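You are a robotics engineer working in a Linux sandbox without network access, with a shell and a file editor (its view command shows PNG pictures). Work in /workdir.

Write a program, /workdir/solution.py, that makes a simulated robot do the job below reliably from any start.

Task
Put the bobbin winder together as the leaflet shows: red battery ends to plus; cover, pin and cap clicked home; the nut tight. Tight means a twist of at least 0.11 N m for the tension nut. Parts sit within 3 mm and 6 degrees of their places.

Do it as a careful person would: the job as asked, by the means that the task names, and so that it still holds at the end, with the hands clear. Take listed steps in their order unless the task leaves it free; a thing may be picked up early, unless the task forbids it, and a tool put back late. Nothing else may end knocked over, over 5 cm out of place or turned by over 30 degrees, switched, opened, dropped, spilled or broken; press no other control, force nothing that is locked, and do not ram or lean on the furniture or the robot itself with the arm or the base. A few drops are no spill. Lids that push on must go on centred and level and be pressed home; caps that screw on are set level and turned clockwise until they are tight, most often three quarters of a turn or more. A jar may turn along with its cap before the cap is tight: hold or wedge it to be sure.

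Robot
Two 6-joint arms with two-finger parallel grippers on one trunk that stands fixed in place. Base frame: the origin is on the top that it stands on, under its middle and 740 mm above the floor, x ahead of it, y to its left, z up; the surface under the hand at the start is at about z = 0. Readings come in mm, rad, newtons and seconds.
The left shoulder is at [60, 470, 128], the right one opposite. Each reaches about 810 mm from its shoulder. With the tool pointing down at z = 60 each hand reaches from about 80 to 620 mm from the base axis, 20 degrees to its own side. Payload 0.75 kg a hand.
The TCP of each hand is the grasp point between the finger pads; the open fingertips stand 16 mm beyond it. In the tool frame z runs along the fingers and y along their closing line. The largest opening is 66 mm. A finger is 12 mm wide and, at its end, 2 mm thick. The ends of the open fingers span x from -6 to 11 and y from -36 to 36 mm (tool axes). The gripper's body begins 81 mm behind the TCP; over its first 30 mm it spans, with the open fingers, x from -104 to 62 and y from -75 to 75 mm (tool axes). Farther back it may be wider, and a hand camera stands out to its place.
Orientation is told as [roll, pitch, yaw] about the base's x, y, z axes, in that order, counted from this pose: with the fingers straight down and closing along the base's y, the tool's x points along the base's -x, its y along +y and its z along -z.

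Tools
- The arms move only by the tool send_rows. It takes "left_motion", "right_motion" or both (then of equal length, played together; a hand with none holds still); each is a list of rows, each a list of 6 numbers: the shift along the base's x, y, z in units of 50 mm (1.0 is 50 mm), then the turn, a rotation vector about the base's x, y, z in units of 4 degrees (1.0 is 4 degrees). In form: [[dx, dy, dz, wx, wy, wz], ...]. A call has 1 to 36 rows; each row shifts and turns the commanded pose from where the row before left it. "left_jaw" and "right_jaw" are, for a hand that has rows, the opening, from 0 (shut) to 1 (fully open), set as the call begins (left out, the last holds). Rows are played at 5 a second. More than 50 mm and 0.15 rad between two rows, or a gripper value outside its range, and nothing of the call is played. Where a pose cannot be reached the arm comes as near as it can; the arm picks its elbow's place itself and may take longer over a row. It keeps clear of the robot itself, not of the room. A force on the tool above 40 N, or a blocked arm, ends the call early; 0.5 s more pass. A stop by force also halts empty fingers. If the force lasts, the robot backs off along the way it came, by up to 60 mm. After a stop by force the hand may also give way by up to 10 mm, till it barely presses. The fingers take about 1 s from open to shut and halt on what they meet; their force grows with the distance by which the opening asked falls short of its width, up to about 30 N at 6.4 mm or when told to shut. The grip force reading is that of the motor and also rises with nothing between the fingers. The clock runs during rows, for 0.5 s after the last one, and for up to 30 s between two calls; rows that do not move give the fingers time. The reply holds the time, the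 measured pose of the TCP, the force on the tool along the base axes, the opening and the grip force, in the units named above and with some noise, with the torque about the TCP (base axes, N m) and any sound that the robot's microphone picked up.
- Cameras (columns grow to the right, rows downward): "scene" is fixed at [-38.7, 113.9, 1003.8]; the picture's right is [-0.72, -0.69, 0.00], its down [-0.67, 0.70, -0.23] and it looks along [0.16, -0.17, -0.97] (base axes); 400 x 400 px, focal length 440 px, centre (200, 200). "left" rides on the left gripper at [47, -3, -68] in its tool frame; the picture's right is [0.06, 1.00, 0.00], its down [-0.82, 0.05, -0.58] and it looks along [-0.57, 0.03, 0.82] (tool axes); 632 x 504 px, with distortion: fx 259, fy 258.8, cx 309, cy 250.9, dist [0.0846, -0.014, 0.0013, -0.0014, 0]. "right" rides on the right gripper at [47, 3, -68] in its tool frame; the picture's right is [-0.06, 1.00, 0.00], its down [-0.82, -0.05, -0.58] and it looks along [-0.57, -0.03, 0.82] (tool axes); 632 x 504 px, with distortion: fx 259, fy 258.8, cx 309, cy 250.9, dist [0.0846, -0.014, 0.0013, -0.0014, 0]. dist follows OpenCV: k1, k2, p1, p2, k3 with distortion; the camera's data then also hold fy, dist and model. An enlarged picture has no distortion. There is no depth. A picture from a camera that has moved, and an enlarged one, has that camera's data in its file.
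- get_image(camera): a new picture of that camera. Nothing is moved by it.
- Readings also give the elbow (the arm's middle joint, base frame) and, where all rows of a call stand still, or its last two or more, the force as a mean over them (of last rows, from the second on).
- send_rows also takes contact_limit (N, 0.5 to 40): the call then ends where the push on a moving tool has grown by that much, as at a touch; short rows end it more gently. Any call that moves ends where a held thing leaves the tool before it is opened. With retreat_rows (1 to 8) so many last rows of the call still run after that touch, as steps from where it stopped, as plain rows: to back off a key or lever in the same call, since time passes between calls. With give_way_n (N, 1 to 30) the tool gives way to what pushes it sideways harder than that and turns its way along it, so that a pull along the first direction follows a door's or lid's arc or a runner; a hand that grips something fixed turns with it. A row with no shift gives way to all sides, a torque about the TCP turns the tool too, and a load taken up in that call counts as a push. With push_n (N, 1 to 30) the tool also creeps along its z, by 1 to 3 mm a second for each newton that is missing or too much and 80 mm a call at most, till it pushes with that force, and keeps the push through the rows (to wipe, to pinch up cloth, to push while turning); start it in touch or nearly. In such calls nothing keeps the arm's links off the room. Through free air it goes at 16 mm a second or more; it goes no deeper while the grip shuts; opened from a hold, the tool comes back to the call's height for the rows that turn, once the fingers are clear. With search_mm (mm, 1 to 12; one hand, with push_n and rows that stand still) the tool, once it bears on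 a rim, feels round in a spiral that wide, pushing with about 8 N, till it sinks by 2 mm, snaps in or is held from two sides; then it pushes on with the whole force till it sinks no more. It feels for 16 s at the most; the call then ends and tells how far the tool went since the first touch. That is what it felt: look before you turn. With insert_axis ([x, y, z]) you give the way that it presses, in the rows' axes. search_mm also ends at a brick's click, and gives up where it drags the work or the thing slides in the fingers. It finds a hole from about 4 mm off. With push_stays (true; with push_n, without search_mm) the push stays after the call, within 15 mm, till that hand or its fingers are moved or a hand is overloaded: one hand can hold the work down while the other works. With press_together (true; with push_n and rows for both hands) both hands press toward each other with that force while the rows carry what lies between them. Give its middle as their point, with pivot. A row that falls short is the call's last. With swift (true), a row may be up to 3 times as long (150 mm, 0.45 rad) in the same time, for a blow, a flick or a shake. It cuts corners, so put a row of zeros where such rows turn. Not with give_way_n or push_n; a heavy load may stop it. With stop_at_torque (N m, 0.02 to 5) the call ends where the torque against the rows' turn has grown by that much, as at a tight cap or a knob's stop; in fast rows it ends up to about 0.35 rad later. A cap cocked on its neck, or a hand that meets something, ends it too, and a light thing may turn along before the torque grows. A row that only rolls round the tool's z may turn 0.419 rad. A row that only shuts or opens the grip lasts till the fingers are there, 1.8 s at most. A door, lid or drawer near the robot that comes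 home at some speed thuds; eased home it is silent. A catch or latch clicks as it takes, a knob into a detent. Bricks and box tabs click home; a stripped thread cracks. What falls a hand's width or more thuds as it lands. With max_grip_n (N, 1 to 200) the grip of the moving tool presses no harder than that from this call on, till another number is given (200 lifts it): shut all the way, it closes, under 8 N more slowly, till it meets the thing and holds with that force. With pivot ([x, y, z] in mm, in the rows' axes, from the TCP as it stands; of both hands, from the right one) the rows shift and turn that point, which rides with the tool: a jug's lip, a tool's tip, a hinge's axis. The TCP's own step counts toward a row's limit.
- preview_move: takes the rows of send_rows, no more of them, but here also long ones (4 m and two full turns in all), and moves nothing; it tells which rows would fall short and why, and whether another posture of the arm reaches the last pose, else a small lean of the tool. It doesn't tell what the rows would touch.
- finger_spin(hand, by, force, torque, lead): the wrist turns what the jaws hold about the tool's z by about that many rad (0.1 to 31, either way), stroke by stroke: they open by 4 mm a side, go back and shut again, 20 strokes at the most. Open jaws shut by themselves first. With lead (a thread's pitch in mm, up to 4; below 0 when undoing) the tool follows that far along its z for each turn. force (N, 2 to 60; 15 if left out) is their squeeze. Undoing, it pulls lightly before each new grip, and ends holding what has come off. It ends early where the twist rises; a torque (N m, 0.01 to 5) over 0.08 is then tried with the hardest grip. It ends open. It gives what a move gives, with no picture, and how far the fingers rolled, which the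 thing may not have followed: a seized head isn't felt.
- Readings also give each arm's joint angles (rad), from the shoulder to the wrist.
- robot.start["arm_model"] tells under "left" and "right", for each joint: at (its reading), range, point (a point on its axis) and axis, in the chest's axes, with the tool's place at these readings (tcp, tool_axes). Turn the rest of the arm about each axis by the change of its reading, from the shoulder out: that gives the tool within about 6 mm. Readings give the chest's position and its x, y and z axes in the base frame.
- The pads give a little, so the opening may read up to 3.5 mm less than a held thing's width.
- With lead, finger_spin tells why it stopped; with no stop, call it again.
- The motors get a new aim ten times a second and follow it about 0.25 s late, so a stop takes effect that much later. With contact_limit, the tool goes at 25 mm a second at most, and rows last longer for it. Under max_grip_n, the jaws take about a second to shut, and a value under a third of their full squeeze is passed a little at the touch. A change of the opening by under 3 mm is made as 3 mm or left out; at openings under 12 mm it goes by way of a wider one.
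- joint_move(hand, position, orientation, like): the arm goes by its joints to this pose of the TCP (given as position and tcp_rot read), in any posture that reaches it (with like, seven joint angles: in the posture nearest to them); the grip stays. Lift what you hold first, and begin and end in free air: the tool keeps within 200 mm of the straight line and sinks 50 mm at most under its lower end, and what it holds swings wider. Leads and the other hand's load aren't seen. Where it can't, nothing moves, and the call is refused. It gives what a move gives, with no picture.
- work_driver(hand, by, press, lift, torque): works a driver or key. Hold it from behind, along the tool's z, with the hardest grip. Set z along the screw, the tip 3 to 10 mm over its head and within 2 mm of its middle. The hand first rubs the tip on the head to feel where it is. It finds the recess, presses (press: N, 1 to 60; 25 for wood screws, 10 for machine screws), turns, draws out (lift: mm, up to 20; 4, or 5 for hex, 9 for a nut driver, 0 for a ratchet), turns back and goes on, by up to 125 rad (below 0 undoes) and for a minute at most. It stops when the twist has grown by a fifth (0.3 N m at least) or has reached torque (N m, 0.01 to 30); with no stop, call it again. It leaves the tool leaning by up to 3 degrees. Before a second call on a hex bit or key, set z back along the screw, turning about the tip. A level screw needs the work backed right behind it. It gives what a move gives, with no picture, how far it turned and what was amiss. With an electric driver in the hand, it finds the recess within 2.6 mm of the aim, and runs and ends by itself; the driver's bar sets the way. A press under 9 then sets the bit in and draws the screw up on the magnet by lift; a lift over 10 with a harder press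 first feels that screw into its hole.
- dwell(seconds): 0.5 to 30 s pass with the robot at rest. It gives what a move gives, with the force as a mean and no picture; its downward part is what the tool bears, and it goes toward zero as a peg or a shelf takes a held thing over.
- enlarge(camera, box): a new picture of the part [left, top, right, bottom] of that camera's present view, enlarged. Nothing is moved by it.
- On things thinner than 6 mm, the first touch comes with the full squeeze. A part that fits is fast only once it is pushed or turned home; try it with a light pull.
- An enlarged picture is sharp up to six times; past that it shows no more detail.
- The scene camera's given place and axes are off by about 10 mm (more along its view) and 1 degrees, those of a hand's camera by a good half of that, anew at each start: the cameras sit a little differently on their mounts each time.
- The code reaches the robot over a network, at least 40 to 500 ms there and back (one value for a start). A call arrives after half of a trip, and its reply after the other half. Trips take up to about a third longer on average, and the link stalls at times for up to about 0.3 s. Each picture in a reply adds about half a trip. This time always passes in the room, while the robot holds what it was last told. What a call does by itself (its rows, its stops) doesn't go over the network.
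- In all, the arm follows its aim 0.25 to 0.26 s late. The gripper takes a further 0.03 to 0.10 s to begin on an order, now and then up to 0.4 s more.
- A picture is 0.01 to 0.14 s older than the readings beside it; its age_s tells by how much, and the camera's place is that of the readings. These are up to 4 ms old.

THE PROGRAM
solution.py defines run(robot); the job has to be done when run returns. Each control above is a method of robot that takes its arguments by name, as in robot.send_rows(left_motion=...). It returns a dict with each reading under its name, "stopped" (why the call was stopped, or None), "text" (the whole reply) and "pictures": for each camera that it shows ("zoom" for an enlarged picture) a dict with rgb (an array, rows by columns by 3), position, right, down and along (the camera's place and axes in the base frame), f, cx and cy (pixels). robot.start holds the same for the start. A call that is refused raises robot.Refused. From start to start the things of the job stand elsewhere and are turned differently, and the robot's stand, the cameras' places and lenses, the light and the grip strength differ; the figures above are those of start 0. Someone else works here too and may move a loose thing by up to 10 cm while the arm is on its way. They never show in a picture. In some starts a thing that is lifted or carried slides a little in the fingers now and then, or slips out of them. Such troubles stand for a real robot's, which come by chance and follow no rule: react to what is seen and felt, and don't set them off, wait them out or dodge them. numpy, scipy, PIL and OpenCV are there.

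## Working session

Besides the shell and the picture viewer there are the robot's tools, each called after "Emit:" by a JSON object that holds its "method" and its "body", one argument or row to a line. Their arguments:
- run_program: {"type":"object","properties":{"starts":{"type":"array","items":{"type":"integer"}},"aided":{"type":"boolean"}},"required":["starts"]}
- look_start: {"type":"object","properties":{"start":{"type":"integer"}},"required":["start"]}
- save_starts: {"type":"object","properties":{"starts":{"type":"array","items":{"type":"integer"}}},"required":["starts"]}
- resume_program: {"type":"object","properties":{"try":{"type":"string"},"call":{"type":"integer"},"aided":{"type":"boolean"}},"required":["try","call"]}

Start 0 reads:
time_s: 0.0
left_position: [339.3, 103.8, 255.0]
left_tcp_rot: [0.01, 0.007, 0.0]
left_force: [0.1, -0.1, 0.7]
left_wrist_torque: [0.05, 0.04, 0.0]
left_width: 66.0
left_grip_force: 0.0
left_joint angles: [0.92, 0.403, 0.0, 0.92, 0.0, 1.833, 0.918]
left_elbow: [164.0, 333.2, 380.9]
right_position: [282.8, -213.4, 311.5]
right_tcp_rot: [-0.007, 0.005, 0.002]
right_force: [0.0, -0.2, -0.4]
right_wrist_torque: [-0.01, 0.01, 0.04]
right_width: 66.0
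right_grip_force: 0.0
right_joint angles: [0.855, -0.023, 0.0, 1.316, 0.0, 1.857, 0.853]
right_elbow: [94.8, -430.0, 428.8]
chest position: [-0.1, 0.1, 128.2]
chest axes: [[1.0, 0.0004, 0.0], [-0.0004, 1.0, 0.0], [0.0, 0.0, 1.0]]
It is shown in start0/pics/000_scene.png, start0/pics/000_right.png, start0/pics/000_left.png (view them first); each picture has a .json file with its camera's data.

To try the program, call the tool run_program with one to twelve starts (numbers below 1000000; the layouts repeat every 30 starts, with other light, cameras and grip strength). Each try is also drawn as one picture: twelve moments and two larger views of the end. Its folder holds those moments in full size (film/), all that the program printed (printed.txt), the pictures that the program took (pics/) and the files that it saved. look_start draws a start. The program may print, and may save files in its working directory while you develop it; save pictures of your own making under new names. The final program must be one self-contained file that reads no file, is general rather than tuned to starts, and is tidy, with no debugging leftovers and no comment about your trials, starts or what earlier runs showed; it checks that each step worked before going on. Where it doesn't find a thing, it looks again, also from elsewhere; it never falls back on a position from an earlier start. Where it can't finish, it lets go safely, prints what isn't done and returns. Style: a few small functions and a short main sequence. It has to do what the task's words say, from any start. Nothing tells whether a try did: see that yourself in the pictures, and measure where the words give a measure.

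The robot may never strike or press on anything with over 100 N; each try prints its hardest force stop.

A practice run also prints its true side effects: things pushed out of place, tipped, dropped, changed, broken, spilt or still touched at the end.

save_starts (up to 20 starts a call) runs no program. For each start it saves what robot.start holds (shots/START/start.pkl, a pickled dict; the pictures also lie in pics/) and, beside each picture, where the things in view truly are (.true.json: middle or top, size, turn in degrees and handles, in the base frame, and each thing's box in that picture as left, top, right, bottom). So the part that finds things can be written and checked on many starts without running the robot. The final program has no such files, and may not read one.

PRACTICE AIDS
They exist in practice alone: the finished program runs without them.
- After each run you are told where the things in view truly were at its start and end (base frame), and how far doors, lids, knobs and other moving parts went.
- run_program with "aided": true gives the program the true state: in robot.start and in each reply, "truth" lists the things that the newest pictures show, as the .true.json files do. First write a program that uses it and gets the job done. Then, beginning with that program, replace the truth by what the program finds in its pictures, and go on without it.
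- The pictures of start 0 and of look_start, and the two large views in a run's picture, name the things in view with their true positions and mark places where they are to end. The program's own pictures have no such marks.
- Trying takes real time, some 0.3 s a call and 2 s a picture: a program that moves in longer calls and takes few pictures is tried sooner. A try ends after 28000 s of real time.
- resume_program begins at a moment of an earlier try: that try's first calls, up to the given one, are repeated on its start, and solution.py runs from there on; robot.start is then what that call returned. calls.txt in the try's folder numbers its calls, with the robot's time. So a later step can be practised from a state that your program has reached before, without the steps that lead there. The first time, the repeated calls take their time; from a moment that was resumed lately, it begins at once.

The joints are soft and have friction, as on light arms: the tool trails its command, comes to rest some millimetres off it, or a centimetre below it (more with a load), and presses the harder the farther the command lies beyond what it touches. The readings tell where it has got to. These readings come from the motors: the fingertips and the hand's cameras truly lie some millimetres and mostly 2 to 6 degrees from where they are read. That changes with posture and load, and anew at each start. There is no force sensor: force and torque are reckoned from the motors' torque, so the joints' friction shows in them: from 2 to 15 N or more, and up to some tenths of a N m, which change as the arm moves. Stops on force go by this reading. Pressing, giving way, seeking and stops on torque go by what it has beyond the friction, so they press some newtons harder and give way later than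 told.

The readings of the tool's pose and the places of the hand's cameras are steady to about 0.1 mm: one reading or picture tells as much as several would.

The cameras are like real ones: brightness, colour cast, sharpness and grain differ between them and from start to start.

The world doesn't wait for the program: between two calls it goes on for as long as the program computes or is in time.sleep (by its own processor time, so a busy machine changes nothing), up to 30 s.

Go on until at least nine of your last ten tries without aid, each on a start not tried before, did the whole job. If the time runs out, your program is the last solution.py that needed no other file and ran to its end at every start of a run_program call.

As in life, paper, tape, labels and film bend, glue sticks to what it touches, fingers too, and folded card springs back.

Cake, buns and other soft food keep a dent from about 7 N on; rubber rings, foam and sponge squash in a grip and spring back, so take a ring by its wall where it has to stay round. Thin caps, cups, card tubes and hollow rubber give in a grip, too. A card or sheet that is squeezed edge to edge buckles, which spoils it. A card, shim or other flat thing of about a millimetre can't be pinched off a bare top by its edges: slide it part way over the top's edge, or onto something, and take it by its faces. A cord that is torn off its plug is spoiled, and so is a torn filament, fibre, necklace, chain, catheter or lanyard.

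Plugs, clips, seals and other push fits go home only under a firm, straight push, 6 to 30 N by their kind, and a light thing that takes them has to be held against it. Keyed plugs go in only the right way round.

```bash
cd /workdir; ls -laR . | head -50; cat start0/pics/*.json; nproc; python3 -V; pip list 2>/dev/null
```

```text
.:
total 16
drwxr-xr-x  4 agent agent 4096 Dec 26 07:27 .
drwxr-xr-x 22 root  root  4096 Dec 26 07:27 ..
drwxr-xr-x  2 agent agent 4096 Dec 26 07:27 pics
drwxr-xr-x  3 agent agent 4096 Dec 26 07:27 start0

./pics:
total 8
drwxr-xr-x 2 agent agent 4096 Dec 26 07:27 .
drwxr-xr-x 4 agent agent 4096 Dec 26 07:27 ..

./start0:
total 12
drwxr-xr-x 3 agent agent 4096 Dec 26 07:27 .
drwxr-xr-x 4 agent agent 4096 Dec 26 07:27 ..
drwxr-xr-x 2 agent agent 4096 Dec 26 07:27 pics

./start0/pics:
total 1208
drwxr-xr-x 2 agent agent   4096 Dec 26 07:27 .
drwxr-xr-x 3 agent agent   4096 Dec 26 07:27 ..
-rw-r--r-- 1 agent agent    272 Jan  1  1970 000_left.json
-rw-r--r-- 1 agent agent 476959 Jan  1  1970 000_left.png
-rw-r--r-- 1 agent agent    275 Jan  1  1970 000_right.json
-rw-r--r-- 1 agent agent 478725 Jan  1  1970 000_right.png
-rw-r--r-- 1 agent agent    197 Jan  1  1970 000_scene.json
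-rw-r--r-- 1 agent agent 254347 Jan  1  1970 000_scene.png
{"position": [292.0, 100.9, 324.3], "right": [-0.0597, 0.9982, 0.0103], "down": [0.8212, 0.0433, 0.569], "along": [0.5674, 0.0424, -0.8224], "f": 259.0, "cx": 309.0, "cy": 250.9, "fy": 258.8, "dist": [0.0846, -0.014, 0.0013, -0.0014, 0], "model": "radial", "age_s": 0.018}{"position": [235.9, -210.5, 380.3], "right": [0.0572, 0.9983, -0.0078], "down": [0.8206, -0.0427, 0.5699], "along": [0.5687, -0.039, -0.8217], "f": 259.0, "cx": 309.0, "cy": 250.9, "fy": 258.8, "dist": [0.0846, -0.014, 0.0013, -0.0014, 0], "model": "radial", "age_s": 0.027}{"position": [-38.7, 113.9, 1003.8], "right": [-0.7234, -0.6904, 0.0], "down": [-0.6712, 0.7033, -0.2342], "along": [0.1617, -0.1694, -0.9722], "f": 439.7, "cx": 200.0, "cy": 200.0, "age_s": 0.045}2
Python 3.13.15
```

View /workdir/start0/pics/000_scene.png

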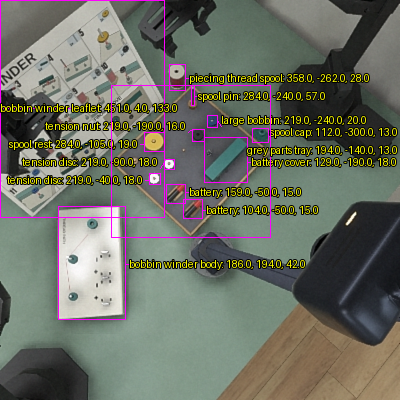

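View /workdir/start0/pics/000_right.png

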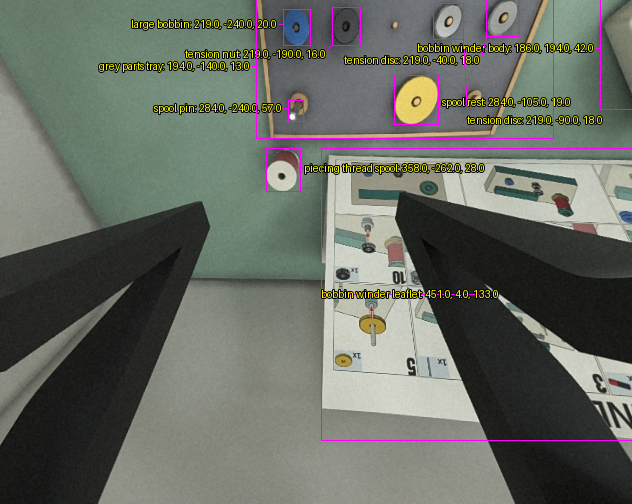

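View /workdir/start0/pics/000_left.png

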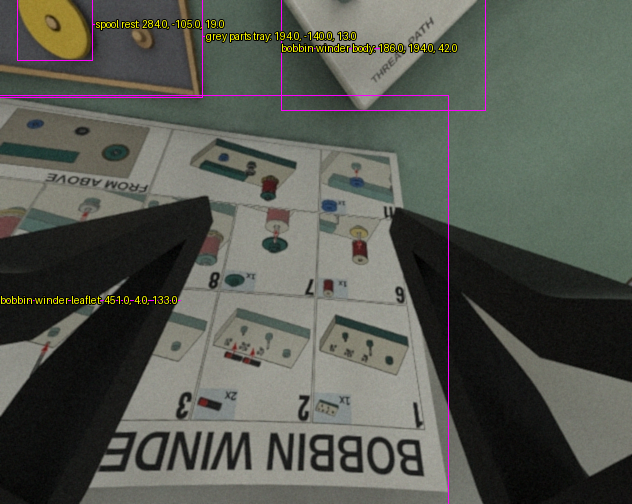

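Emit:
{"method": "save_starts", "body": {
  "starts": [0,1,2,3,4,5,6,7,8,9,10,11,12,13,14,15,16,17,18,19]
}}

```text
shots/0: start.pkl, pics/000_scene.true.json, pics/000_right.true.json, pics/000_left.true.json
shots/1: start.pkl, pics/000_scene.true.json, pics/000_right.true.json, pics/000_left.true.json
shots/2: start.pkl, pics/000_scene.true.json, pics/000_right.true.json, pics/000_left.true.json
shots/3: start.pkl, pics/000_scene.true.json, pics/000_right.true.json, pics/000_left.true.json
shots/4: start.pkl, pics/000_scene.true.json, pics/000_right.true.json, pics/000_left.true.json
shots/5: start.pkl, pics/000_scene.true.json, pics/000_right.true.json, pics/000_left.true.json
shots/6: start.pkl, pics/000_scene.true.json, pics/000_right.true.json, pics/000_left.true.json
shots/7: start.pkl, pics/000_scene.true.json, pics/000_right.true.json, pics/000_left.true.json
shots/8: start.pkl, pics/000_scene.true.json, pics/000_right.true.json, pics/000_left.true.json
shots/9: start.pkl, pics/000_scene.true.json, pics/000_right.true.json, pics/000_left.true.json
shots/10: start.pkl, pics/000_scene.true.json, pics/000_right.true.json, pics/000_left.true.json
shots/11: start.pkl, pics/000_scene.true.json, pics/000_right.true.json, pics/000_left.true.json
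shots/12: start.pkl, pics/000_scene.true.json, pics/000_right.true.json, pics/000_left.true.json
shots/13: start.pkl, pics/000_scene.true.json, pics/000_right.true.json, pics/000_left.true.json
shots/14: start.pkl, pics/000_scene.true.json, pics/000_right.true.json, pics/000_left.true.json
shots/15: start.pkl, pics/000_scene.true.json, pics/000_right.true.json, pics/000_left.true.json
shots/16: start.pkl, pics/000_scene.true.json, pics/000_right.true.json, pics/000_left.true.json
shots/17: start.pkl, pics/000_scene.true.json, pics/000_right.true.json, pics/000_left.true.json
shots/18: start.pkl, pics/000_scene.true.json, pics/000_right.true.json, pics/000_left.true.json
shots/19: start.pkl, pics/000_scene.true.json, pics/000_right.true.json, pics/000_left.true.json
```

```bash
cd /workdir; ls -R shots | head -30; cat shots/0/pics/*scene*true.json; python3 -c "
import numpy, scipy, cv2, PIL; print(numpy.__version__, scipy.__version__, cv2.__version__, PIL.__version__)"; free -g
```

```text
shots:
0
1
10
11
12
13
14
15
16
17
18
19
2
3
4
5
6
7
8
9

shots/0:
pics
start.pkl

shots/0/pics:
000_left.json
000_left.png
000_left.true.json
{"time_s": 0.0, "things": [{"name": "bobbin winder body", "centre": [186.0, 194.0, 42.0], "size": [240.0, 140.0, 84.0], "yaw": 137.0, "tilt": 0, "foot_top_z": [0.0, 84.0], "box": [58, 206, 125, 319]}, {"name": "battery", "centre": [159.0, -50.0, 15.0], "size": [14.0, 14.0, 50.0], "yaw": 116.0, "tilt": 90, "foot_top_z": [8.0, 22.0], "box": [166, 184, 185, 203]}, {"name": "battery", "centre": [104.0, -50.0, 15.0], "size": [14.0, 14.0, 50.0], "yaw": 116.0, "tilt": 90, "foot_top_z": [8.0, 22.0], "box": [183, 199, 202, 218]}, {"name": "spool rest", "centre": [284.0, -105.0, 19.0], "size": [46.0, 46.0, 7.0], "yaw": -90.0, "tilt": 0, "foot_top_z": [15.0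, 22.0], "box": [144, 132, 164, 151]}, {"name": "piecing thread spool", "centre": [358.0, -262.0, 28.0], "size": [38.0, 38.0, 56.0], "yaw": 8.0, "tilt": 0, "foot_top_z": [0.0, 56.0], "box": [169, 64, 185, 90]}, {"name": "tension disc", "centre": [219.0, -40.0, 18.0], "size": [25.0, 25.0, 4.0], "yaw": -90.0, "tilt": 0, "foot_top_z": [16.0, 20.0], "box": [149, 173, 160, 184]}, {"name": "tension disc", "centre": [219.0, -90.0, 18.0], "size": [25.0, 25.0, 4.0], "yaw": -90.0, "tilt": 0, "foot_top_z": [16.0, 20.0], "box": [164, 159, 174, 169]}, {"name": "large bobbin", "centre": [219.0, -240.0, 20.0], "size": [25.0, 25.0, 11.0], "yaw": -90.0, "tilt": 0, "foot_top_z": [14.0, 25.0], "box": [207, 115, 217, 127]}, {"name": "battery cover", "centre": [129.0, -190.0, 18.0], "size": [123.0, 29.0, 19.0], "yaw": -90.0, "tilt": 0, "foot_top_z": [8.0, 27.0], "box": [204, 137, 247, 182]}, {"name": "spool pin", "centre": [284.0, -240.0, 57.0], "size": [7.0, 7.0, 98.0], "yaw": -90.0, "tilt": 0, "foot_top_z": [8.0, 106.0], "box": [191, 85, 194, 105]}, {"name": "spool cap", "centre": [112.0, -300.0, 13.0], "size": [40.0, 40.0, 16.0], "yaw": -151.0, "tilt": 16, "foot_top_z": [-2.0, 29.0], "box": [252, 128, 268, 142]}, {"name": "tension nut", "centre": [219.0, -190.0, 16.0], "size": [27.0, 27.0, 15.0], "yaw": -90.0, "tilt": 0, "foot_top_z": [8.0, 23.0], "box": [192, 129, 204, 141]}, {"name": "bobbin winder leaflet", "centre": [451.0, 4.0, 133.0], "size": [420.0, 193.0, 265.0], "yaw": -92.0, "tilt": 0, "foot_top_z": [0.0, 265.0], "box": [0, 0, 164, 217]}, {"name": "grey parts tray", "centre": [194.0, -140.0, 13.0], "size": [280.0, 260.0, 25.0], "yaw": -90.0, "tilt": 0, "foot_top_z": [0.0, 25.0], "box": [111, 85, 270, 237]}]}2.3.5 1.16.1 4.12.0 12.3.0
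               total        used        free      shared  buff/cache   available
Mem:               3           0           3           0           0           3
Swap:              0           0           0
```

Emit:
{"method": "save_starts", "body": {
  "starts": [20,21,22,23,24,25,26,27,28,29,30,31,32,33,34,35,36,37,38,39]
}}

```text
shots/20: start.pkl, pics/000_scene.true.json, pics/000_right.true.json, pics/000_left.true.json
shots/21: start.pkl, pics/000_scene.true.json, pics/000_right.true.json, pics/000_left.true.json
shots/22: start.pkl, pics/000_scene.true.json, pics/000_right.true.json, pics/000_left.true.json
shots/23: start.pkl, pics/000_scene.true.json, pics/000_right.true.json, pics/000_left.true.json
shots/24: start.pkl, pics/000_scene.true.json, pics/000_right.true.json, pics/000_left.true.json
shots/25: start.pkl, pics/000_scene.true.json, pics/000_right.true.json, pics/000_left.true.json
shots/26: start.pkl, pics/000_scene.true.json, pics/000_right.true.json, pics/000_left.true.json
shots/27: start.pkl, pics/000_scene.true.json, pics/000_right.true.json, pics/000_left.true.json
shots/28: start.pkl, pics/000_scene.true.json, pics/000_right.true.json, pics/000_left.true.json
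shots/29: start.pkl, pics/000_scene.true.json, pics/000_right.true.json, pics/000_left.true.json
shots/30: start.pkl, pics/000_scene.true.json, pics/000_right.true.json, pics/000_left.true.json
shots/31: start.pkl, pics/000_scene.true.json, pics/000_right.true.json, pics/000_left.true.json
shots/32: start.pkl, pics/000_scene.true.json, pics/000_right.true.json, pics/000_left.true.json
shots/33: start.pkl, pics/000_scene.true.json, pics/000_right.true.json, pics/000_left.true.json
shots/34: start.pkl, pics/000_scene.true.json, pics/000_right.true.json, pics/000_left.true.json
shots/35: start.pkl, pics/000_scene.true.json, pics/000_right.true.json, pics/000_left.true.json
shots/36: start.pkl, pics/000_scene.true.json, pics/000_right.true.json, pics/000_left.true.json
shots/37: start.pkl, pics/000_scene.true.json, pics/000_right.true.json, pics/000_left.true.json
shots/38: start.pkl, pics/000_scene.true.json, pics/000_right.true.json, pics/000_left.true.json
shots/39: start.pkl, pics/000_scene.true.json, pics/000_right.true.json, pics/000_left.true.json
```

```bash
cd /workdir; mkdir -p tools view; cat > tools/mont.py <<'E'
import sys,cv2,numpy as np
def mont(ims,cols,size=None):
    if size: ims=[cv2.resize(i,size,interpolation=cv2.INTER_AREA if i.shape[1]>size[0] else cv2.INTER_CUBIC) for i in ims]
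    h=max(i.shape[0] for i in ims);w=max(i.shape[1] for i in ims)
    rows=(len(ims)+cols-1)//cols
    o=np.zeros((rows*h,cols*w,3),np.uint8)
    for k,i in enumerate(ims):
        o[k//cols*h:k//cols*h+i.shape[0],k%cols*w:k%cols*w+i.shape[1]]=i
    return o
if __name__=='__main__':
    out=sys.argv[1];cols=int(sys.argv[2]);sc=float(sys.argv[3])
    ims=[cv2.imread(f) for f in sys.argv[4:]]
    ims=[cv2.resize(i,None,fx=sc,fy=sc,interpolation=cv2.INTER_AREA if sc<1 else cv2.INTER_CUBIC) for i in ims]
    cv2.imwrite(out,mont(ims,cols))
E
python3 tools/mont.py view/a.png 4 1 $(for i in 0 1 2 3 4 5 6 7 8 9 10 11; do echo shots/$i/pics/000_scene.png; done)
python3 - <<'E'
import pickle
s=pickle.load(open('/workdir/shots/0/start.pkl','rb'))
for k,v in s.items():
    if k!='pictures': print(k,repr(v)[:1800])
print({k:list(v) for k,v in s['pictures'].items()})
E
```

```text
stopped None
text 'time_s: 0.0\nleft_position: [339.3, 103.8, 255.0]\nleft_tcp_rot: [0.01, 0.007, 0.0]\nleft_force: [0.1, -0.1, 0.7]\nleft_wrist_torque: [0.05, 0.04, 0.0]\nleft_width: 66.0\nleft_grip_force: 0.0\nleft_joint angles: [0.92, 0.403, 0.0, 0.92, 0.0, 1.833, 0.918]\nleft_elbow: [164.0, 333.2, 380.9]\nright_position: [282.8, -213.4, 311.5]\nright_tcp_rot: [-0.007, 0.005, 0.002]\nright_force: [0.0, -0.2, -0.4]\nright_wrist_torque: [-0.01, 0.01, 0.04]\nright_width: 66.0\nright_grip_force: 0.0\nright_joint angles: [0.855, -0.023, 0.0, 1.316, 0.0, 1.857, 0.853]\nright_elbow: [94.8, -430.0, 428.8]\nchest position: [-0.1, 0.1, 128.2]\nchest axes: [[1.0, 0.0004, 0.0], [-0.0004, 1.0, 0.0], [0.0, 0.0, 1.0]]'
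time_s 0.0
left_position [339.3, 103.8, 255.0]
left_tcp_rot [0.01, 0.007, 0.0]
left_force [0.1, -0.1, 0.7]
left_wrist_torque [0.05, 0.04, 0.0]
left_width 66.0
left_grip_force 0.0
left_joint angles [0.92, 0.403, 0.0, 0.92, 0.0, 1.833, 0.918]
left_elbow [164.0, 333.2, 380.9]
right_position [282.8, -213.4, 311.5]
right_tcp_rot [-0.007, 0.005, 0.002]
right_force [0.0, -0.2, -0.4]
right_wrist_torque [-0.01, 0.01, 0.04]
right_width 66.0
right_grip_force 0.0
right_joint angles [0.855, -0.023, 0.0, 1.316, 0.0, 1.857, 0.853]
right_elbow [94.8, -430.0, 428.8]
chest position [-0.1, 0.1, 128.2]
chest axes [[1.0, 0.0004, 0.0], [-0.0004, 1.0, 0.0], [0.0, 0.0, 1.0]]
arm_model {'left': {'at': [0.91926, 0.40282, 0.0, 0.91926, -0.00035, 1.83172, 0.91752], 'range': [[-3.05433, 3.05433], [-1.81514, 1.22173], [0.0, 0.0], [0.03491, 3.10669], [-3.05433, 3.05433], [-1.8326, 2.19911], [-3.05433, 3.05433]], 'point': [[60.0, 470.0, -48.0], [60.0, 470.0, 0.0], [60.0, 470.0, 0.0], [164.5, 332.9, 252.7], [282.1, 178.8, 301.9], [340.8, 101.7, 326.5], [340.1, 102.8, 221.8]], 'axis': [[0.0, 0.0, -1.0], [0.7952, 0.6064, 0.0], [0.0, 0.0, 0.0], [0.7952, 0.6064, 0.0], [-0.5877, 0.7707, -0.2462], [0.7951, 0.6065, 0.0003], [0.0072, -0.01, 0.9999]], 'slides': [False, False, False, False, False, False, False], 'tcp': [339.5, 103.7, 126.8], 'tool_axes': [[-1.0, 0.0009, 0.0064], [0.001, 1.0, 0.0099], [-0.0064, 0.01, -0.9999]]}, 'right': {'at': [0.85608, -0.02217, 0.0, 1.3158, -0.00052, 1.85755, 0.85329], 'range': [[-3.05433, 3.05433], [-1.81514, 1.22173], [0.0, 0.0], [0.03491, 3.10669], [-3.05433, 3.05433], [-1.8326, 2.19911], [-3.05433, 3.05433]], 'point': [[60.0, -470.0, -48.0], [60.0, -470.0, 0.0], [60.0, -470.0, 0.0], [94.7, -430.1, 301.3], [220.7, -284.8, 356.0], [283.8, -212.1, 383.4], [283.2, -212.9, 278.6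]], 'axis': [[0.0, 0.0, 1.0], [-0.7552, 0.6554, 0.0], [0.0, 0.0, 0.0], [-0.7552, 0.6554, 0.0], [0.6304, 0.7264, 0.2737], [-0.7551, 0.6556, -0.0006], [-0.0058, -0.0076, -1.0]], 'slides': [False, False, False, False, False, False, False], 'tcp': [282.7, -213.7, 183.6], 'tool_axes': [[-1.0, -0.0017, 0.005], [-0.0018, 1.0, -0.0075], [-0.005, -0.0075, -1.0]]}}
{'scene': ['position', 'right', 'down', 'along', 'f', 'cx', 'cy', 'age_s', 'rgb'], 'right': ['position', 'right', 'down', 'along', 'f', 'cx', 'cy', 'fy', 'dist', 'model', 'age_s', 'rgb'], 'left': ['position', 'right', 'down', 'along', 'f', 'cx', 'cy', 'fy', 'dist', 'model', 'age_s', 'rgb']}
```

View /workdir/view/a.png

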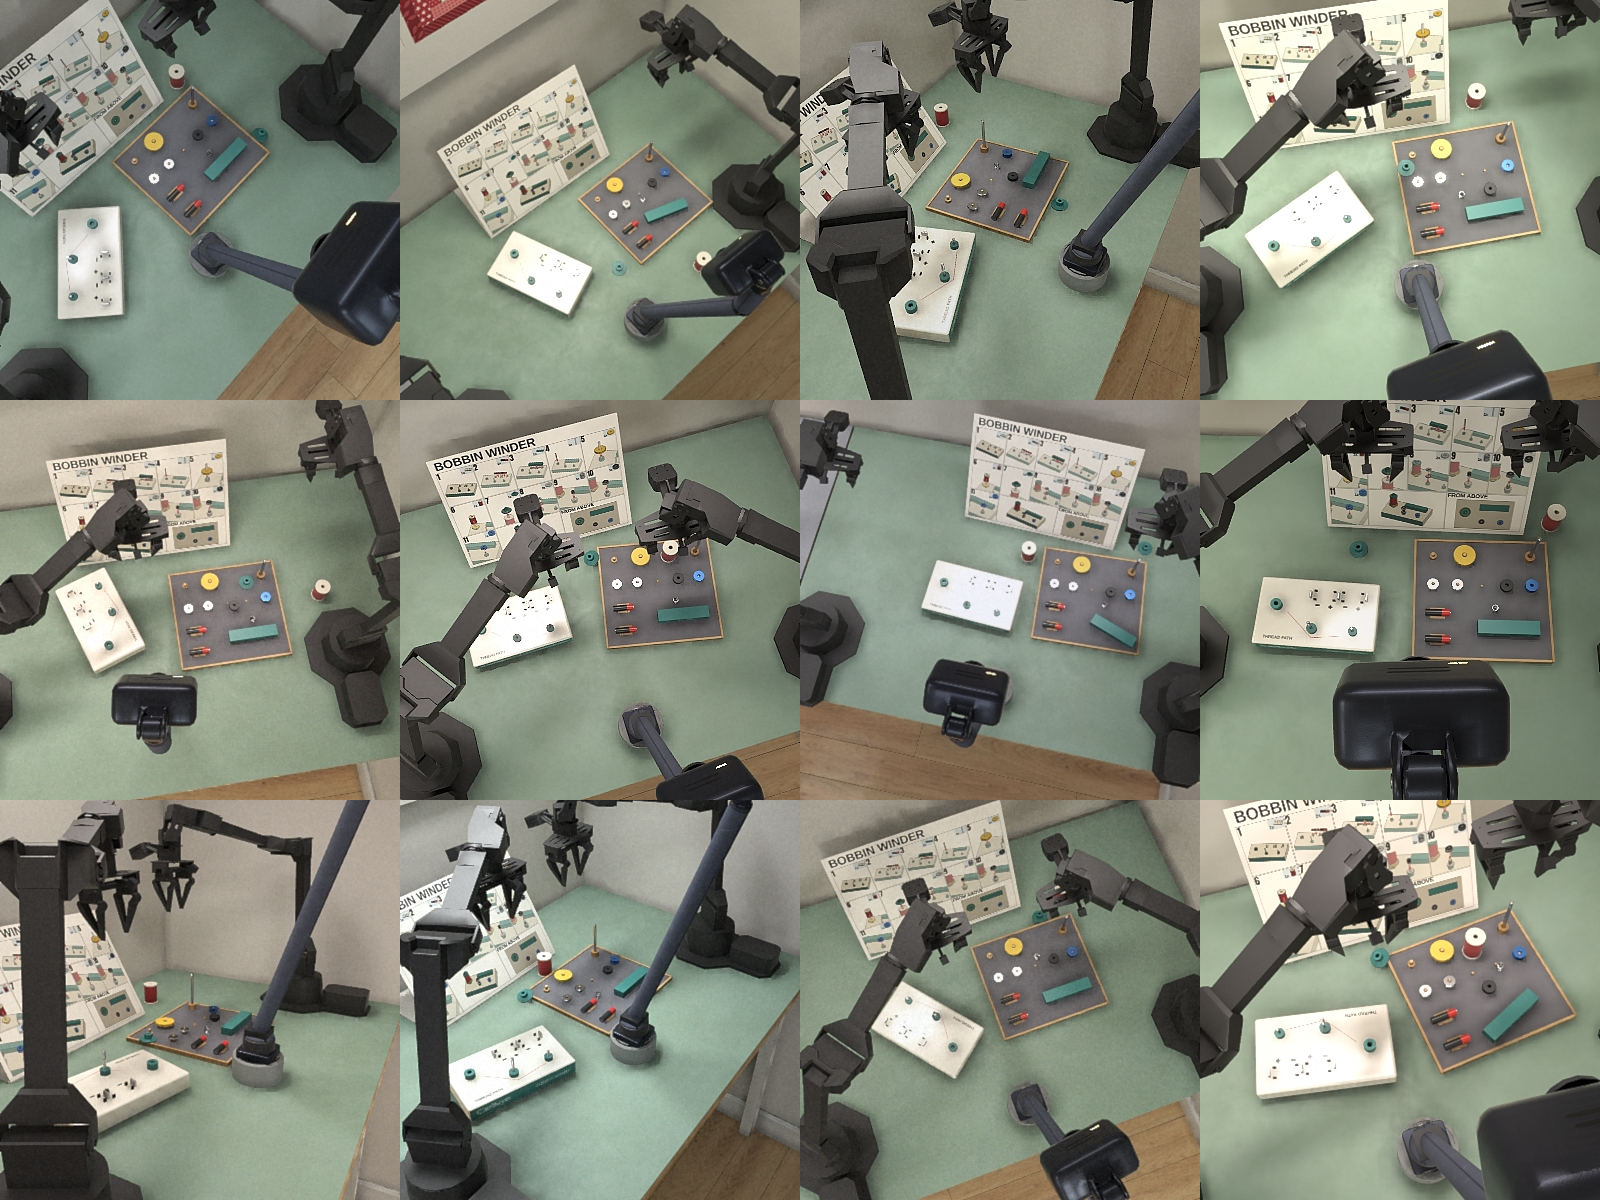

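```bash
cd /workdir; cat > tools/tab.py <<'E'
import json,pickle,collections
import numpy as np
D=collections.defaultdict(list)
for s in range(30):
    th={}
    for c in ['scene','left','right']:
        for t in json.load(open(f'shots/{s}/pics/000_{c}.true.json'))['things']:
            th[(t['name'],tuple(t['centre']))]=t
    for (n,c),t in th.items():
        D[n].append((s,t))
for n,l in D.items():
    print('==',n,{tuple(t['size']) for s,t in l}, {k for s,t in l for k in t}-{'name','centre','size','yaw','tilt','foot_top_z','box'})
    if n in('battery','tension disc'): l=l[:16]
    print(' | '.join(f"{s}:{t['centre'][0]:.0f},{t['centre'][1]:.0f},{t['centre'][2]:.0f} y{t['yaw']:.0f}"+(f" t{t['tilt']}" if t['tilt'] else '') for s,t in l))
E
python3 tools/tab.py
```

```text
== bobbin winder body {(240.0, 140.0, 84.0)} set()
0:186,194,42 y137 | 1:270,117,42 y-158 | 2:256,173,42 y-70 | 3:157,205,42 y-63 | 4:224,136,42 y20 | 5:305,211,42 y-90 | 6:227,104,42 y-93 | 7:145,189,42 y-93 | 8:190,206,42 y74 | 9:160,220,42 y-109 | 10:253,167,42 y40 | 11:219,117,42 y80 | 12:236,201,42 y-172 | 13:184,179,42 y-179 | 14:115,215,42 y83 | 15:143,203,42 y-94 | 16:208,194,42 y43 | 17:267,165,42 y-125 | 18:231,109,42 y-93 | 19:192,147,42 y-84 | 20:217,148,42 y74 | 21:179,196,42 y134 | 22:186,193,42 y-89 | 23:208,211,42 y-133 | 24:165,171,42 y-176 | 25:189,139,42 y-114 | 26:236,162,42 y-83 | 27:154,189,42 y-98 | 28:266,176,42 y-140 | 29:162,147,42 y75
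== battery {(14.0, 14.0, 50.0)} set()
0:159,-50,15 y116 t90 | 0:104,-50,15 y116 t90 | 1:209,-150,15 y148 t90 | 1:154,-150,15 y148 t90 | 2:228,-56,15 y126 t90 | 2:174,-61,15 y126 t90 | 3:159,-50,15 y157 t90 | 3:104,-50,15 y157 t90 | 4:159,-100,15 y136 t90 | 4:104,-100,15 y136 t90 | 5:275,-47,15 y144 t90 | 5:221,-36,15 y144 t90 | 6:247,-112,15 y122 t90 | 6:192,-115,15 y122 t90 | 7:159,-50,15 y130 t90 | 7:104,-50,15 y130 t90
== spool rest {(46.0, 46.0, 7.0)} set()
0:284,-105,19 y-90 | 1:334,-205,19 y-90 | 2:358,-99,19 y-85 | 3:284,-105,19 y-90 | 4:284,-155,19 y-90 | 5:387,-125,19 y-101 | 6:374,-162,19 y-88 | 7:284,-105,19 y-90 | 8:284,-105,19 y-90 | 9:284,-105,19 y-90 | 10:384,-105,19 y-90 | 11:348,-150,19 y-84 | 12:334,-105,19 y-90 | 13:340,-112,19 y-89 | 14:284,-105,19 y-90 | 15:296,-104,19 y-81 | 16:291,-103,19 y-86 | 17:366,-107,19 y-89 | 18:384,-205,19 y-90 | 19:281,-109,19 y-89 | 20:384,-155,19 y-90 | 21:289,-116,19 y-93 | 22:334,-105,19 y-90 | 23:374,-110,19 y-90 | 24:334,-105,19 y-90 | 25:284,-155,19 y-90 | 26:395,-104,19 y-88 | 27:284,-105,19 y-90 | 28:374,-110,19 y-92 | 29:285,-160,19 y-88
== piecing thread spool {(38.0, 38.0, 56.0)} set()
0:358,-262,28 y8 | 1:8,-218,28 y-25 | 2:543,-291,28 y107 | 3:390,-204,28 y-165 | 4:213,-432,28 y-29 | 5:373,-194,36 y-101 | 6:377,-16,28 y121 | 7:371,-292,28 y-48 | 8:424,-247,28 y-14 | 9:344,-103,28 y-13 | 10:483,-273,28 y76 | 11:335,-209,36 y101 | 12:357,-377,28 y26 | 13:4,-113,28 y-155 | 14:-21,-93,28 y90 | 15:291,-168,36 y-9 | 16:421,-286,28 y-29 | 17:556,-239,28 y-170 | 18:384,-275,36 y-90 | 19:328,139,28 y-23 | 20:397,-225,36 y38 | 21:284,-185,36 y-93 | 22:387,-317,28 y-137 | 23:405,53,28 y-30 | 24:92,-138,28 y-109 | 25:292,-244,36 y-79 | 26:411,49,28 y52 | 27:298,-364,28 y128 | 28:440,-28,28 y88 | 29:306,91,28 y63
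== tension disc {(25.0, 25.0, 4.0)} set()
0:219,-40,18 y-90 | 0:219,-90,18 y-90 | 1:269,-140,18 y-90 | 1:269,-190,18 y-90 | 2:287,-40,18 y-85 | 2:292,-90,18 y-85 | 3:219,-40,18 y-90 | 3:219,-90,18 y-90 | 4:219,-90,18 y-90 | 4:219,-140,18 y-90 | 5:336,-48,18 y-101 | 5:326,-98,18 y-101 | 6:306,-100,18 y-88 | 6:308,-150,18 y-88 | 7:219,-40,18 y-90 | 7:219,-90,18 y-90
== large bobbin {(25.0, 25.0, 11.0)} set()
0:219,-240,20 y-90 | 1:269,-340,20 y-90 | 2:306,-239,20 y-85 | 3:219,-240,20 y-90 | 4:219,-290,20 y-90 | 5:297,-245,20 y-101 | 6:314,-300,20 y-88 | 7:219,-240,20 y-90 | 8:219,-240,20 y-90 | 9:219,-240,20 y-90 | 10:319,-240,20 y-90 | 11:297,-291,20 y-84 | 12:269,-240,20 y-90 | 13:278,-248,20 y-89 | 14:219,-240,20 y-90 | 15:254,-248,20 y-81 | 16:235,-242,20 y-86 | 17:302,-243,20 y-89 | 18:319,-340,20 y-90 | 19:217,-244,20 y-89 | 20:319,-290,20 y-90 | 21:216,-246,20 y-93 | 22:269,-240,20 y-90 | 23:308,-245,20 y-90 | 24:269,-240,20 y-90 | 25:219,-290,20 y-90 | 26:334,-241,20 y-88 | 27:219,-240,20 y-90 | 28:303,-242,20 y-92 | 29:226,-298,20 y-88
== battery cover {(123.0, 29.0, 19.0)} set()
0:129,-190,18 y-90 | 1:180,-257,18 y72 | 2:213,-221,18 y96 | 3:129,-190,18 y-90 | 4:129,-240,18 y-90 | 5:218,-178,18 y-101 | 6:209,-271,18 y-111 | 7:129,-190,18 y-90 | 8:129,-190,18 y-90 | 9:129,-190,18 y-90 | 10:229,-190,18 y-90 | 11:182,-225,18 y-65 | 12:179,-190,18 y-90 | 13:212,-216,18 y-113 | 14:284,-367,10 y167 | 15:133,-184,18 y-93 | 16:128,-214,18 y-111 | 17:212,-194,18 y-89 | 18:449,-257,10 y85 | 19:127,-196,18 y-89 | 20:528,-352,10 y52 | 21:124,-152,18 y80 | 22:86,-218,10 y92 | 23:218,-195,18 y-90 | 24:179,-190,18 y-90 | 25:129,-240,18 y-90 | 26:30,-150,10 y94 | 27:129,-190,18 y-90 | 28:219,-169,18 y-51 | 29:134,-252,18 y-88
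== spool pin {(7.0, 7.0, 98.0)} set()
0:284,-240,57 y-90 | 1:334,-340,57 y-90 | 2:371,-233,57 y-85 | 3:284,-240,57 y-90 | 4:284,-290,57 y-90 | 5:360,-257,57 y-101 | 6:379,-297,57 y-88 | 7:284,-240,57 y-90 | 8:284,-240,57 y-90 | 9:284,-240,57 y-90 | 10:384,-240,57 y-90 | 11:361,-284,57 y-84 | 12:334,-240,57 y-90 | 13:343,-246,57 y-89 | 14:284,-240,57 y-90 | 15:318,-238,57 y-81 | 16:300,-238,57 y-86 | 17:367,-242,57 y-89 | 18:384,-340,57 y-90 | 19:282,-244,57 y-89 | 20:384,-290,57 y-90 | 21:280,-250,57 y-93 | 22:334,-240,57 y-90 | 23:373,-245,57 y-90 | 24:334,-240,57 y-90 | 25:284,-290,57 y-90 | 26:399,-239,57 y-88 | 27:284,-240,57 y-90 | 28:368,-245,57 y-92 | 29:291,-295,57 y-88
== spool cap {(40.0, 40.0, 16.0)} set()
0:112,-300,13 y-151 t16 | 1:146,-50,8 y91 | 2:119,-151,8 y-49 | 3:257,-21,18 y-179 t5 | 4:271,-250,16 y-165 | 5:423,-7,14 y-128 t18 | 6:464,-326,8 y-8 | 7:300,118,8 y-2 | 8:270,-13,18 y109 t6 | 9:313,10,15 y-158 t24 | 10:445,-200,13 y105 t16 | 11:375,-30,15 y45 t22 | 12:327,-11,18 y-53 t7 | 13:365,85,8 y2 | 14:320,-184,19 y-158 | 15:294,105,8 y32 | 16:34,-173,8 y-89 | 17:411,-331,8 y53 | 18:420,-34,8 y156 | 19:333,-191,15 y120 t23 | 20:384,-90,23 y-90 | 21:340,-49,16 y-179 t28 | 22:342,-14,21 y-117 t7 | 23:371,-176,16 y-34 | 24:334,-40,23 y-90 | 25:368,-334,8 y-112 | 26:393,134,8 y-116 | 27:293,141,8 y136 | 28:383,-333,8 y-158 | 29:286,-65,19 y85 t7
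== tension nut {(27.0, 27.0, 15.0)} set()
0:219,-190,16 y-90 | 1:269,-290,16 y-90 | 2:252,-170,16 y-90 | 3:175,-191,16 y70 | 4:209,-206,16 y135 | 5:307,-196,16 y-101 | 6:312,-250,16 y-88 | 7:219,-190,16 y-90 | 8:192,-194,16 y137 | 9:208,-193,16 y-34 t7 | 10:319,-190,16 y-90 | 11:247,-208,16 y179 | 12:230,-189,16 y-69 | 13:277,-198,16 y-89 | 14:153,-171,16 y19 | 15:190,-132,16 y-78 | 16:232,-192,16 y-86 | 17:259,-149,16 y-168 | 18:277,-271,16 y-170 | 19:217,-194,16 y-89 | 20:242,-219,16 y-134 | 21:219,-196,16 y-93 | 22:296,-189,16 y22 | 23:308,-195,16 y-90 | 24:247,-186,16 y-177 | 25:204,-185,16 y126 t4 | 26:260,-136,16 y-62 | 27:219,-190,16 y-90 | 28:327,-194,16 y-7 | 29:243,-231,16 y53
== bobbin winder leaflet {(420.0, 193.0, 265.0)} set()
0:451,4,133 y-92 | 1:528,-61,133 y-92 | 2:557,-1,133 y-84 | 3:448,69,133 y-91 | 4:482,-17,133 y-90 | 5:580,75,133 y-90 | 6:544,-34,133 y-92 | 7:443,-25,133 y-91 | 8:482,50,133 y-92 | 9:479,20,133 y-90 | 10:581,48,133 y-89 | 11:521,-48,133 y-89 | 12:522,37,133 y-88 | 13:517,70,133 y-93 | 14:459,-33,133 y-90 | 15:479,20,133 y-90 | 16:462,23,133 y-89 | 17:582,24,133 y-91 | 18:579,-80,133 y-90 | 19:473,56,133 y-90 | 20:573,-38,133 y-93 | 21:473,41,133 y-91 | 22:512,72,133 y-95 | 23:565,19,133 y-87 | 24:530,15,133 y-91 | 25:473,-50,133 y-90 | 26:574,48,133 y-92 | 27:458,-16,133 y-86 | 28:572,-3,133 y-90 | 29:478,-67,133 y-93
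== grey parts tray {(280.0, 260.0, 25.0)} set()
0:194,-140,13 y-90 | 1:244,-240,13 y-90 | 2:272,-142,13 y-85 | 3:194,-140,13 y-90 | 4:194,-190,13 y-90 | 5:292,-142,13 y-101 | 6:285,-201,13 y-88 | 7:194,-140,13 y-90 | 8:194,-140,13 y-90 | 9:194,-140,13 y-90 | 10:294,-140,13 y-90 | 11:262,-194,13 y-84 | 12:244,-140,13 y-90 | 13:251,-149,13 y-89 | 14:194,-140,13 y-90 | 15:213,-153,13 y-81 | 16:204,-144,13 y-86 | 17:276,-143,13 y-89 | 18:294,-240,13 y-90 | 19:191,-145,13 y-89 | 20:294,-190,13 y-90 | 21:197,-145,13 y-93 | 22:244,-140,13 y-90 | 23:284,-145,13 y-90 | 24:244,-140,13 y-90 | 25:194,-190,13 y-90 | 26:306,-142,13 y-88 | 27:194,-140,13 y-90 | 28:282,-141,13 y-92 | 29:197,-199,13 y-88
== tension spring {(12.0, 12.0, 14.0)} set()
2:311,-193,15 y-75 | 5:257,-172,15 y110 | 6:276,-239,15 y2 | 7:170,-165,15 y-174 | 8:175,-119,15 y23 | 10:339,-152,15 y-113 | 11:284,-246,15 y124 | 12:229,-116,15 y116 | 13:289,-130,15 y-17 | 14:219,-140,15 y-90 | 16:243,-141,15 y133 | 19:158,-105,15 y-129 | 20:309,-236,15 y-75 | 21:169,-177,15 y-104 | 22:270,-124,15 y22 | 23:267,-116,15 y-28 | 24:243,-142,15 y23 | 26:324,-200,15 y-110 | 28:307,-142,15 y-92 | 29:203,-191,15 y-79
```

```bash
cd /workdir; cat > solution.py <<'E'
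import numpy as np, cv2, pickle
def run(robot):
    r=robot.send_rows(left_motion=[[-0.3,0.6,0.2,0,0,0]]*7, right_motion=[[0,-0.3,0.1,0,0,0]]*7)
    print(r['text'])
    print(list(r), list(r['pictures']))
    r=robot.get_image(camera='scene')
    print(r['text'])
    for box in ([40,20,160,140],[130,0,250,120],[40,80,160,200],[130,60,250,180]):
        r=robot.enlarge(camera='scene',box=box)
    print(r['text'])
    print({k:v for k,v in r['pictures']['zoom'].items() if k!='rgb'}, r['pictures']['zoom']['rgb'].shape)
    print([m for m in dir(robot) if not m.startswith('_')])
E
```

```text
(no output)
```

Emit:
{"method": "run_program", "body": {
  "starts": [5]
}}

```text
start 5: the program ran to its end; ended at 3 s after 6 calls; force stops 0; side effects: none; picture: runs/003_start5/film.png
truly, at the start (base frame, mm): bobbin winder body middle [305.0, 211.0, 42.0], turned -90.0 degrees; battery middle [275.0, -47.0, 15.0], turned 144.0 degrees; battery middle [221.0, -36.0, 15.0], turned 144.0 degrees; spool rest middle [387.0, -125.0, 19.0], turned -101.0 degrees; piecing thread spool middle [373.0, -194.0, 36.0], turned -101.0 degrees; tension disc middle [336.0, -48.0, 18.0], turned -101.0 degrees; tension disc middle [326.0, -98.0, 18.0], turned -101.0 degrees; tension spring middle [257.0, -172.0, 15.0], turned 110.0 degrees; large bobbin middle [297.0, -245.0, 20.0], turned -101.0 degrees; battery cover middle [218.0, -178.0, 18.0], turned -101.0 degrees; spool pin middle [360.0, -257.0, 57.0], turned -101.0 degrees; spool cap middle [423.0, -7.0, 14.0], turned -128.0 degrees; tension nut middle [307.0, -196.0, 16.0], turned -101.0 degrees; grey parts tray middle [292.0, -142.0, 13.0], turned -101.0 degrees; bobbin winder leaflet middle [580.0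, 75.0, 133.0], turned -90.0 degrees
truly, at the end (base frame, mm): bobbin winder body middle [305.0, 211.0, 42.0], turned -90.0 degrees; battery middle [275.0, -47.0, 15.0], turned 144.0 degrees; battery middle [221.0, -36.0, 15.0], turned 144.0 degrees; spool rest middle [387.0, -125.0, 19.0], turned -101.0 degrees; piecing thread spool middle [373.0, -194.0, 36.0], turned -101.0 degrees; tension disc middle [336.0, -48.0, 18.0], turned -101.0 degrees; tension disc middle [326.0, -98.0, 18.0], turned -101.0 degrees; tension spring middle [257.0, -172.0, 15.0], turned 110.0 degrees; large bobbin middle [297.0, -245.0, 20.0], turned -101.0 degrees; battery cover middle [218.0, -178.0, 18.0], turned -101.0 degrees; spool pin middle [360.0, -257.0, 57.0], turned -101.0 degrees; spool cap middle [423.0, -7.0, 14.0], turned -128.0 degrees; tension nut middle [307.0, -196.0, 16.0], turned -101.0 degrees; grey parts tray middle [292.0, -142.0, 13.0], turned -101.0 degrees
time_s: 2.0
left_position: [236.2, 312.6, 323.4]
left_tcp_rot: [0.002, 0.004, 0.002]
left_force: [3.1, -3.2, 2.2]
left_wrist_torque: [-0.1, -0.14, 0.02]
left_width: 66.0
left_grip_force: 0.1
left_joint angles: [0.728, -0.354, 0.0, 1.609, 0.002, 1.89, 0.73]
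left_elbow: [24.2, 502.0, 430.0]
right_position: [323.4, -253.3, 290.3]
right_tcp_rot: [-0.013, 0.012, 0.002]
right_force: [4.3, 4.2, 2.7]
right_wrist_torque: [0.11, -0.11, -0.01]
right_width: 66.0
right_grip_force: 0.0
right_joint angles: [0.689, -0.03, 0.0, 1.396, -0.002, 1.792, 0.686]
right_elbow: [98.9, -438.0, 430.0]
left joints allow a turn about the tool's z of: [3.665, -2.269]
right joints allow a turn about the tool's z of: [2.269, -3.665]
chest position: [0.1, 0.1, 127.8]
chest axes: [[1.0, 0.0, 0.0], [0.0, 1.0, 0.0], [0.0, 0.0, 1.0]]
['stopped', 'text', 'time_s', 'left_position', 'left_tcp_rot', 'left_force', 'left_wrist_torque', 'left_width', 'left_grip_force', 'left_joint angles', 'left_elbow', 'right_position', 'right_tcp_rot', 'right_force', 'right_wrist_torque', 'right_width', 'right_grip_force', 'right_joint angles', 'right_elbow', "left joints allow a turn about the tool's z of", "right joints allow a turn about the tool's z of", 'chest position', 'chest axes', 'pictures'] []
taken
3.33 times; it has an f, cx and cy of its own
{'position': array([ -45.6,   99.8, 1295.8]), 'right': array([-0.2952, -0.9554,  0.    ]), 'down': array([-0.9212,  0.2846, -0.2654]), 'along': array([ 0.2535, -0.0783, -0.9641]), 'f': 1831.7, 'cx': 233.3, 'cy': 466.7, 'age_s': 0.11} (400, 400, 3)
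['Refused', 'start']
```

```bash
cd /workdir; ls -R runs/003_start5 | head -40; cat runs/003_start5/calls.txt; python3 tools/mont.py view/a.png 2 2 $(ls runs/003_start5/pics/*zoom*.png)
```

```text
runs/003_start5:
calls.txt
film
film.png
pics
printed.txt
solution.py

runs/003_start5/film:
00_0s.png
01_0s.png
02_0s.png
03_2s.png
04_2s.png
05_2s.png
06_2s.png
07_2s.png
08_2s.png
09_3s.png
10_3s.png
11_3s.png

runs/003_start5/pics:
000_left.json
000_left.png
000_right.json
000_right.png
000_scene.json
000_scene.png
002_scene.json
002_scene.png
003_zoom.json
003_zoom.png
004_zoom.json
004_zoom.png
005_zoom.json
005_zoom.png
006_zoom.json
006_zoom.png
1 2.0 s send_rows
2 2.2 s get_image
3 2.4 s enlarge
4 2.7 s enlarge
5 2.9 s enlarge
6 3.1 s enlarge
```

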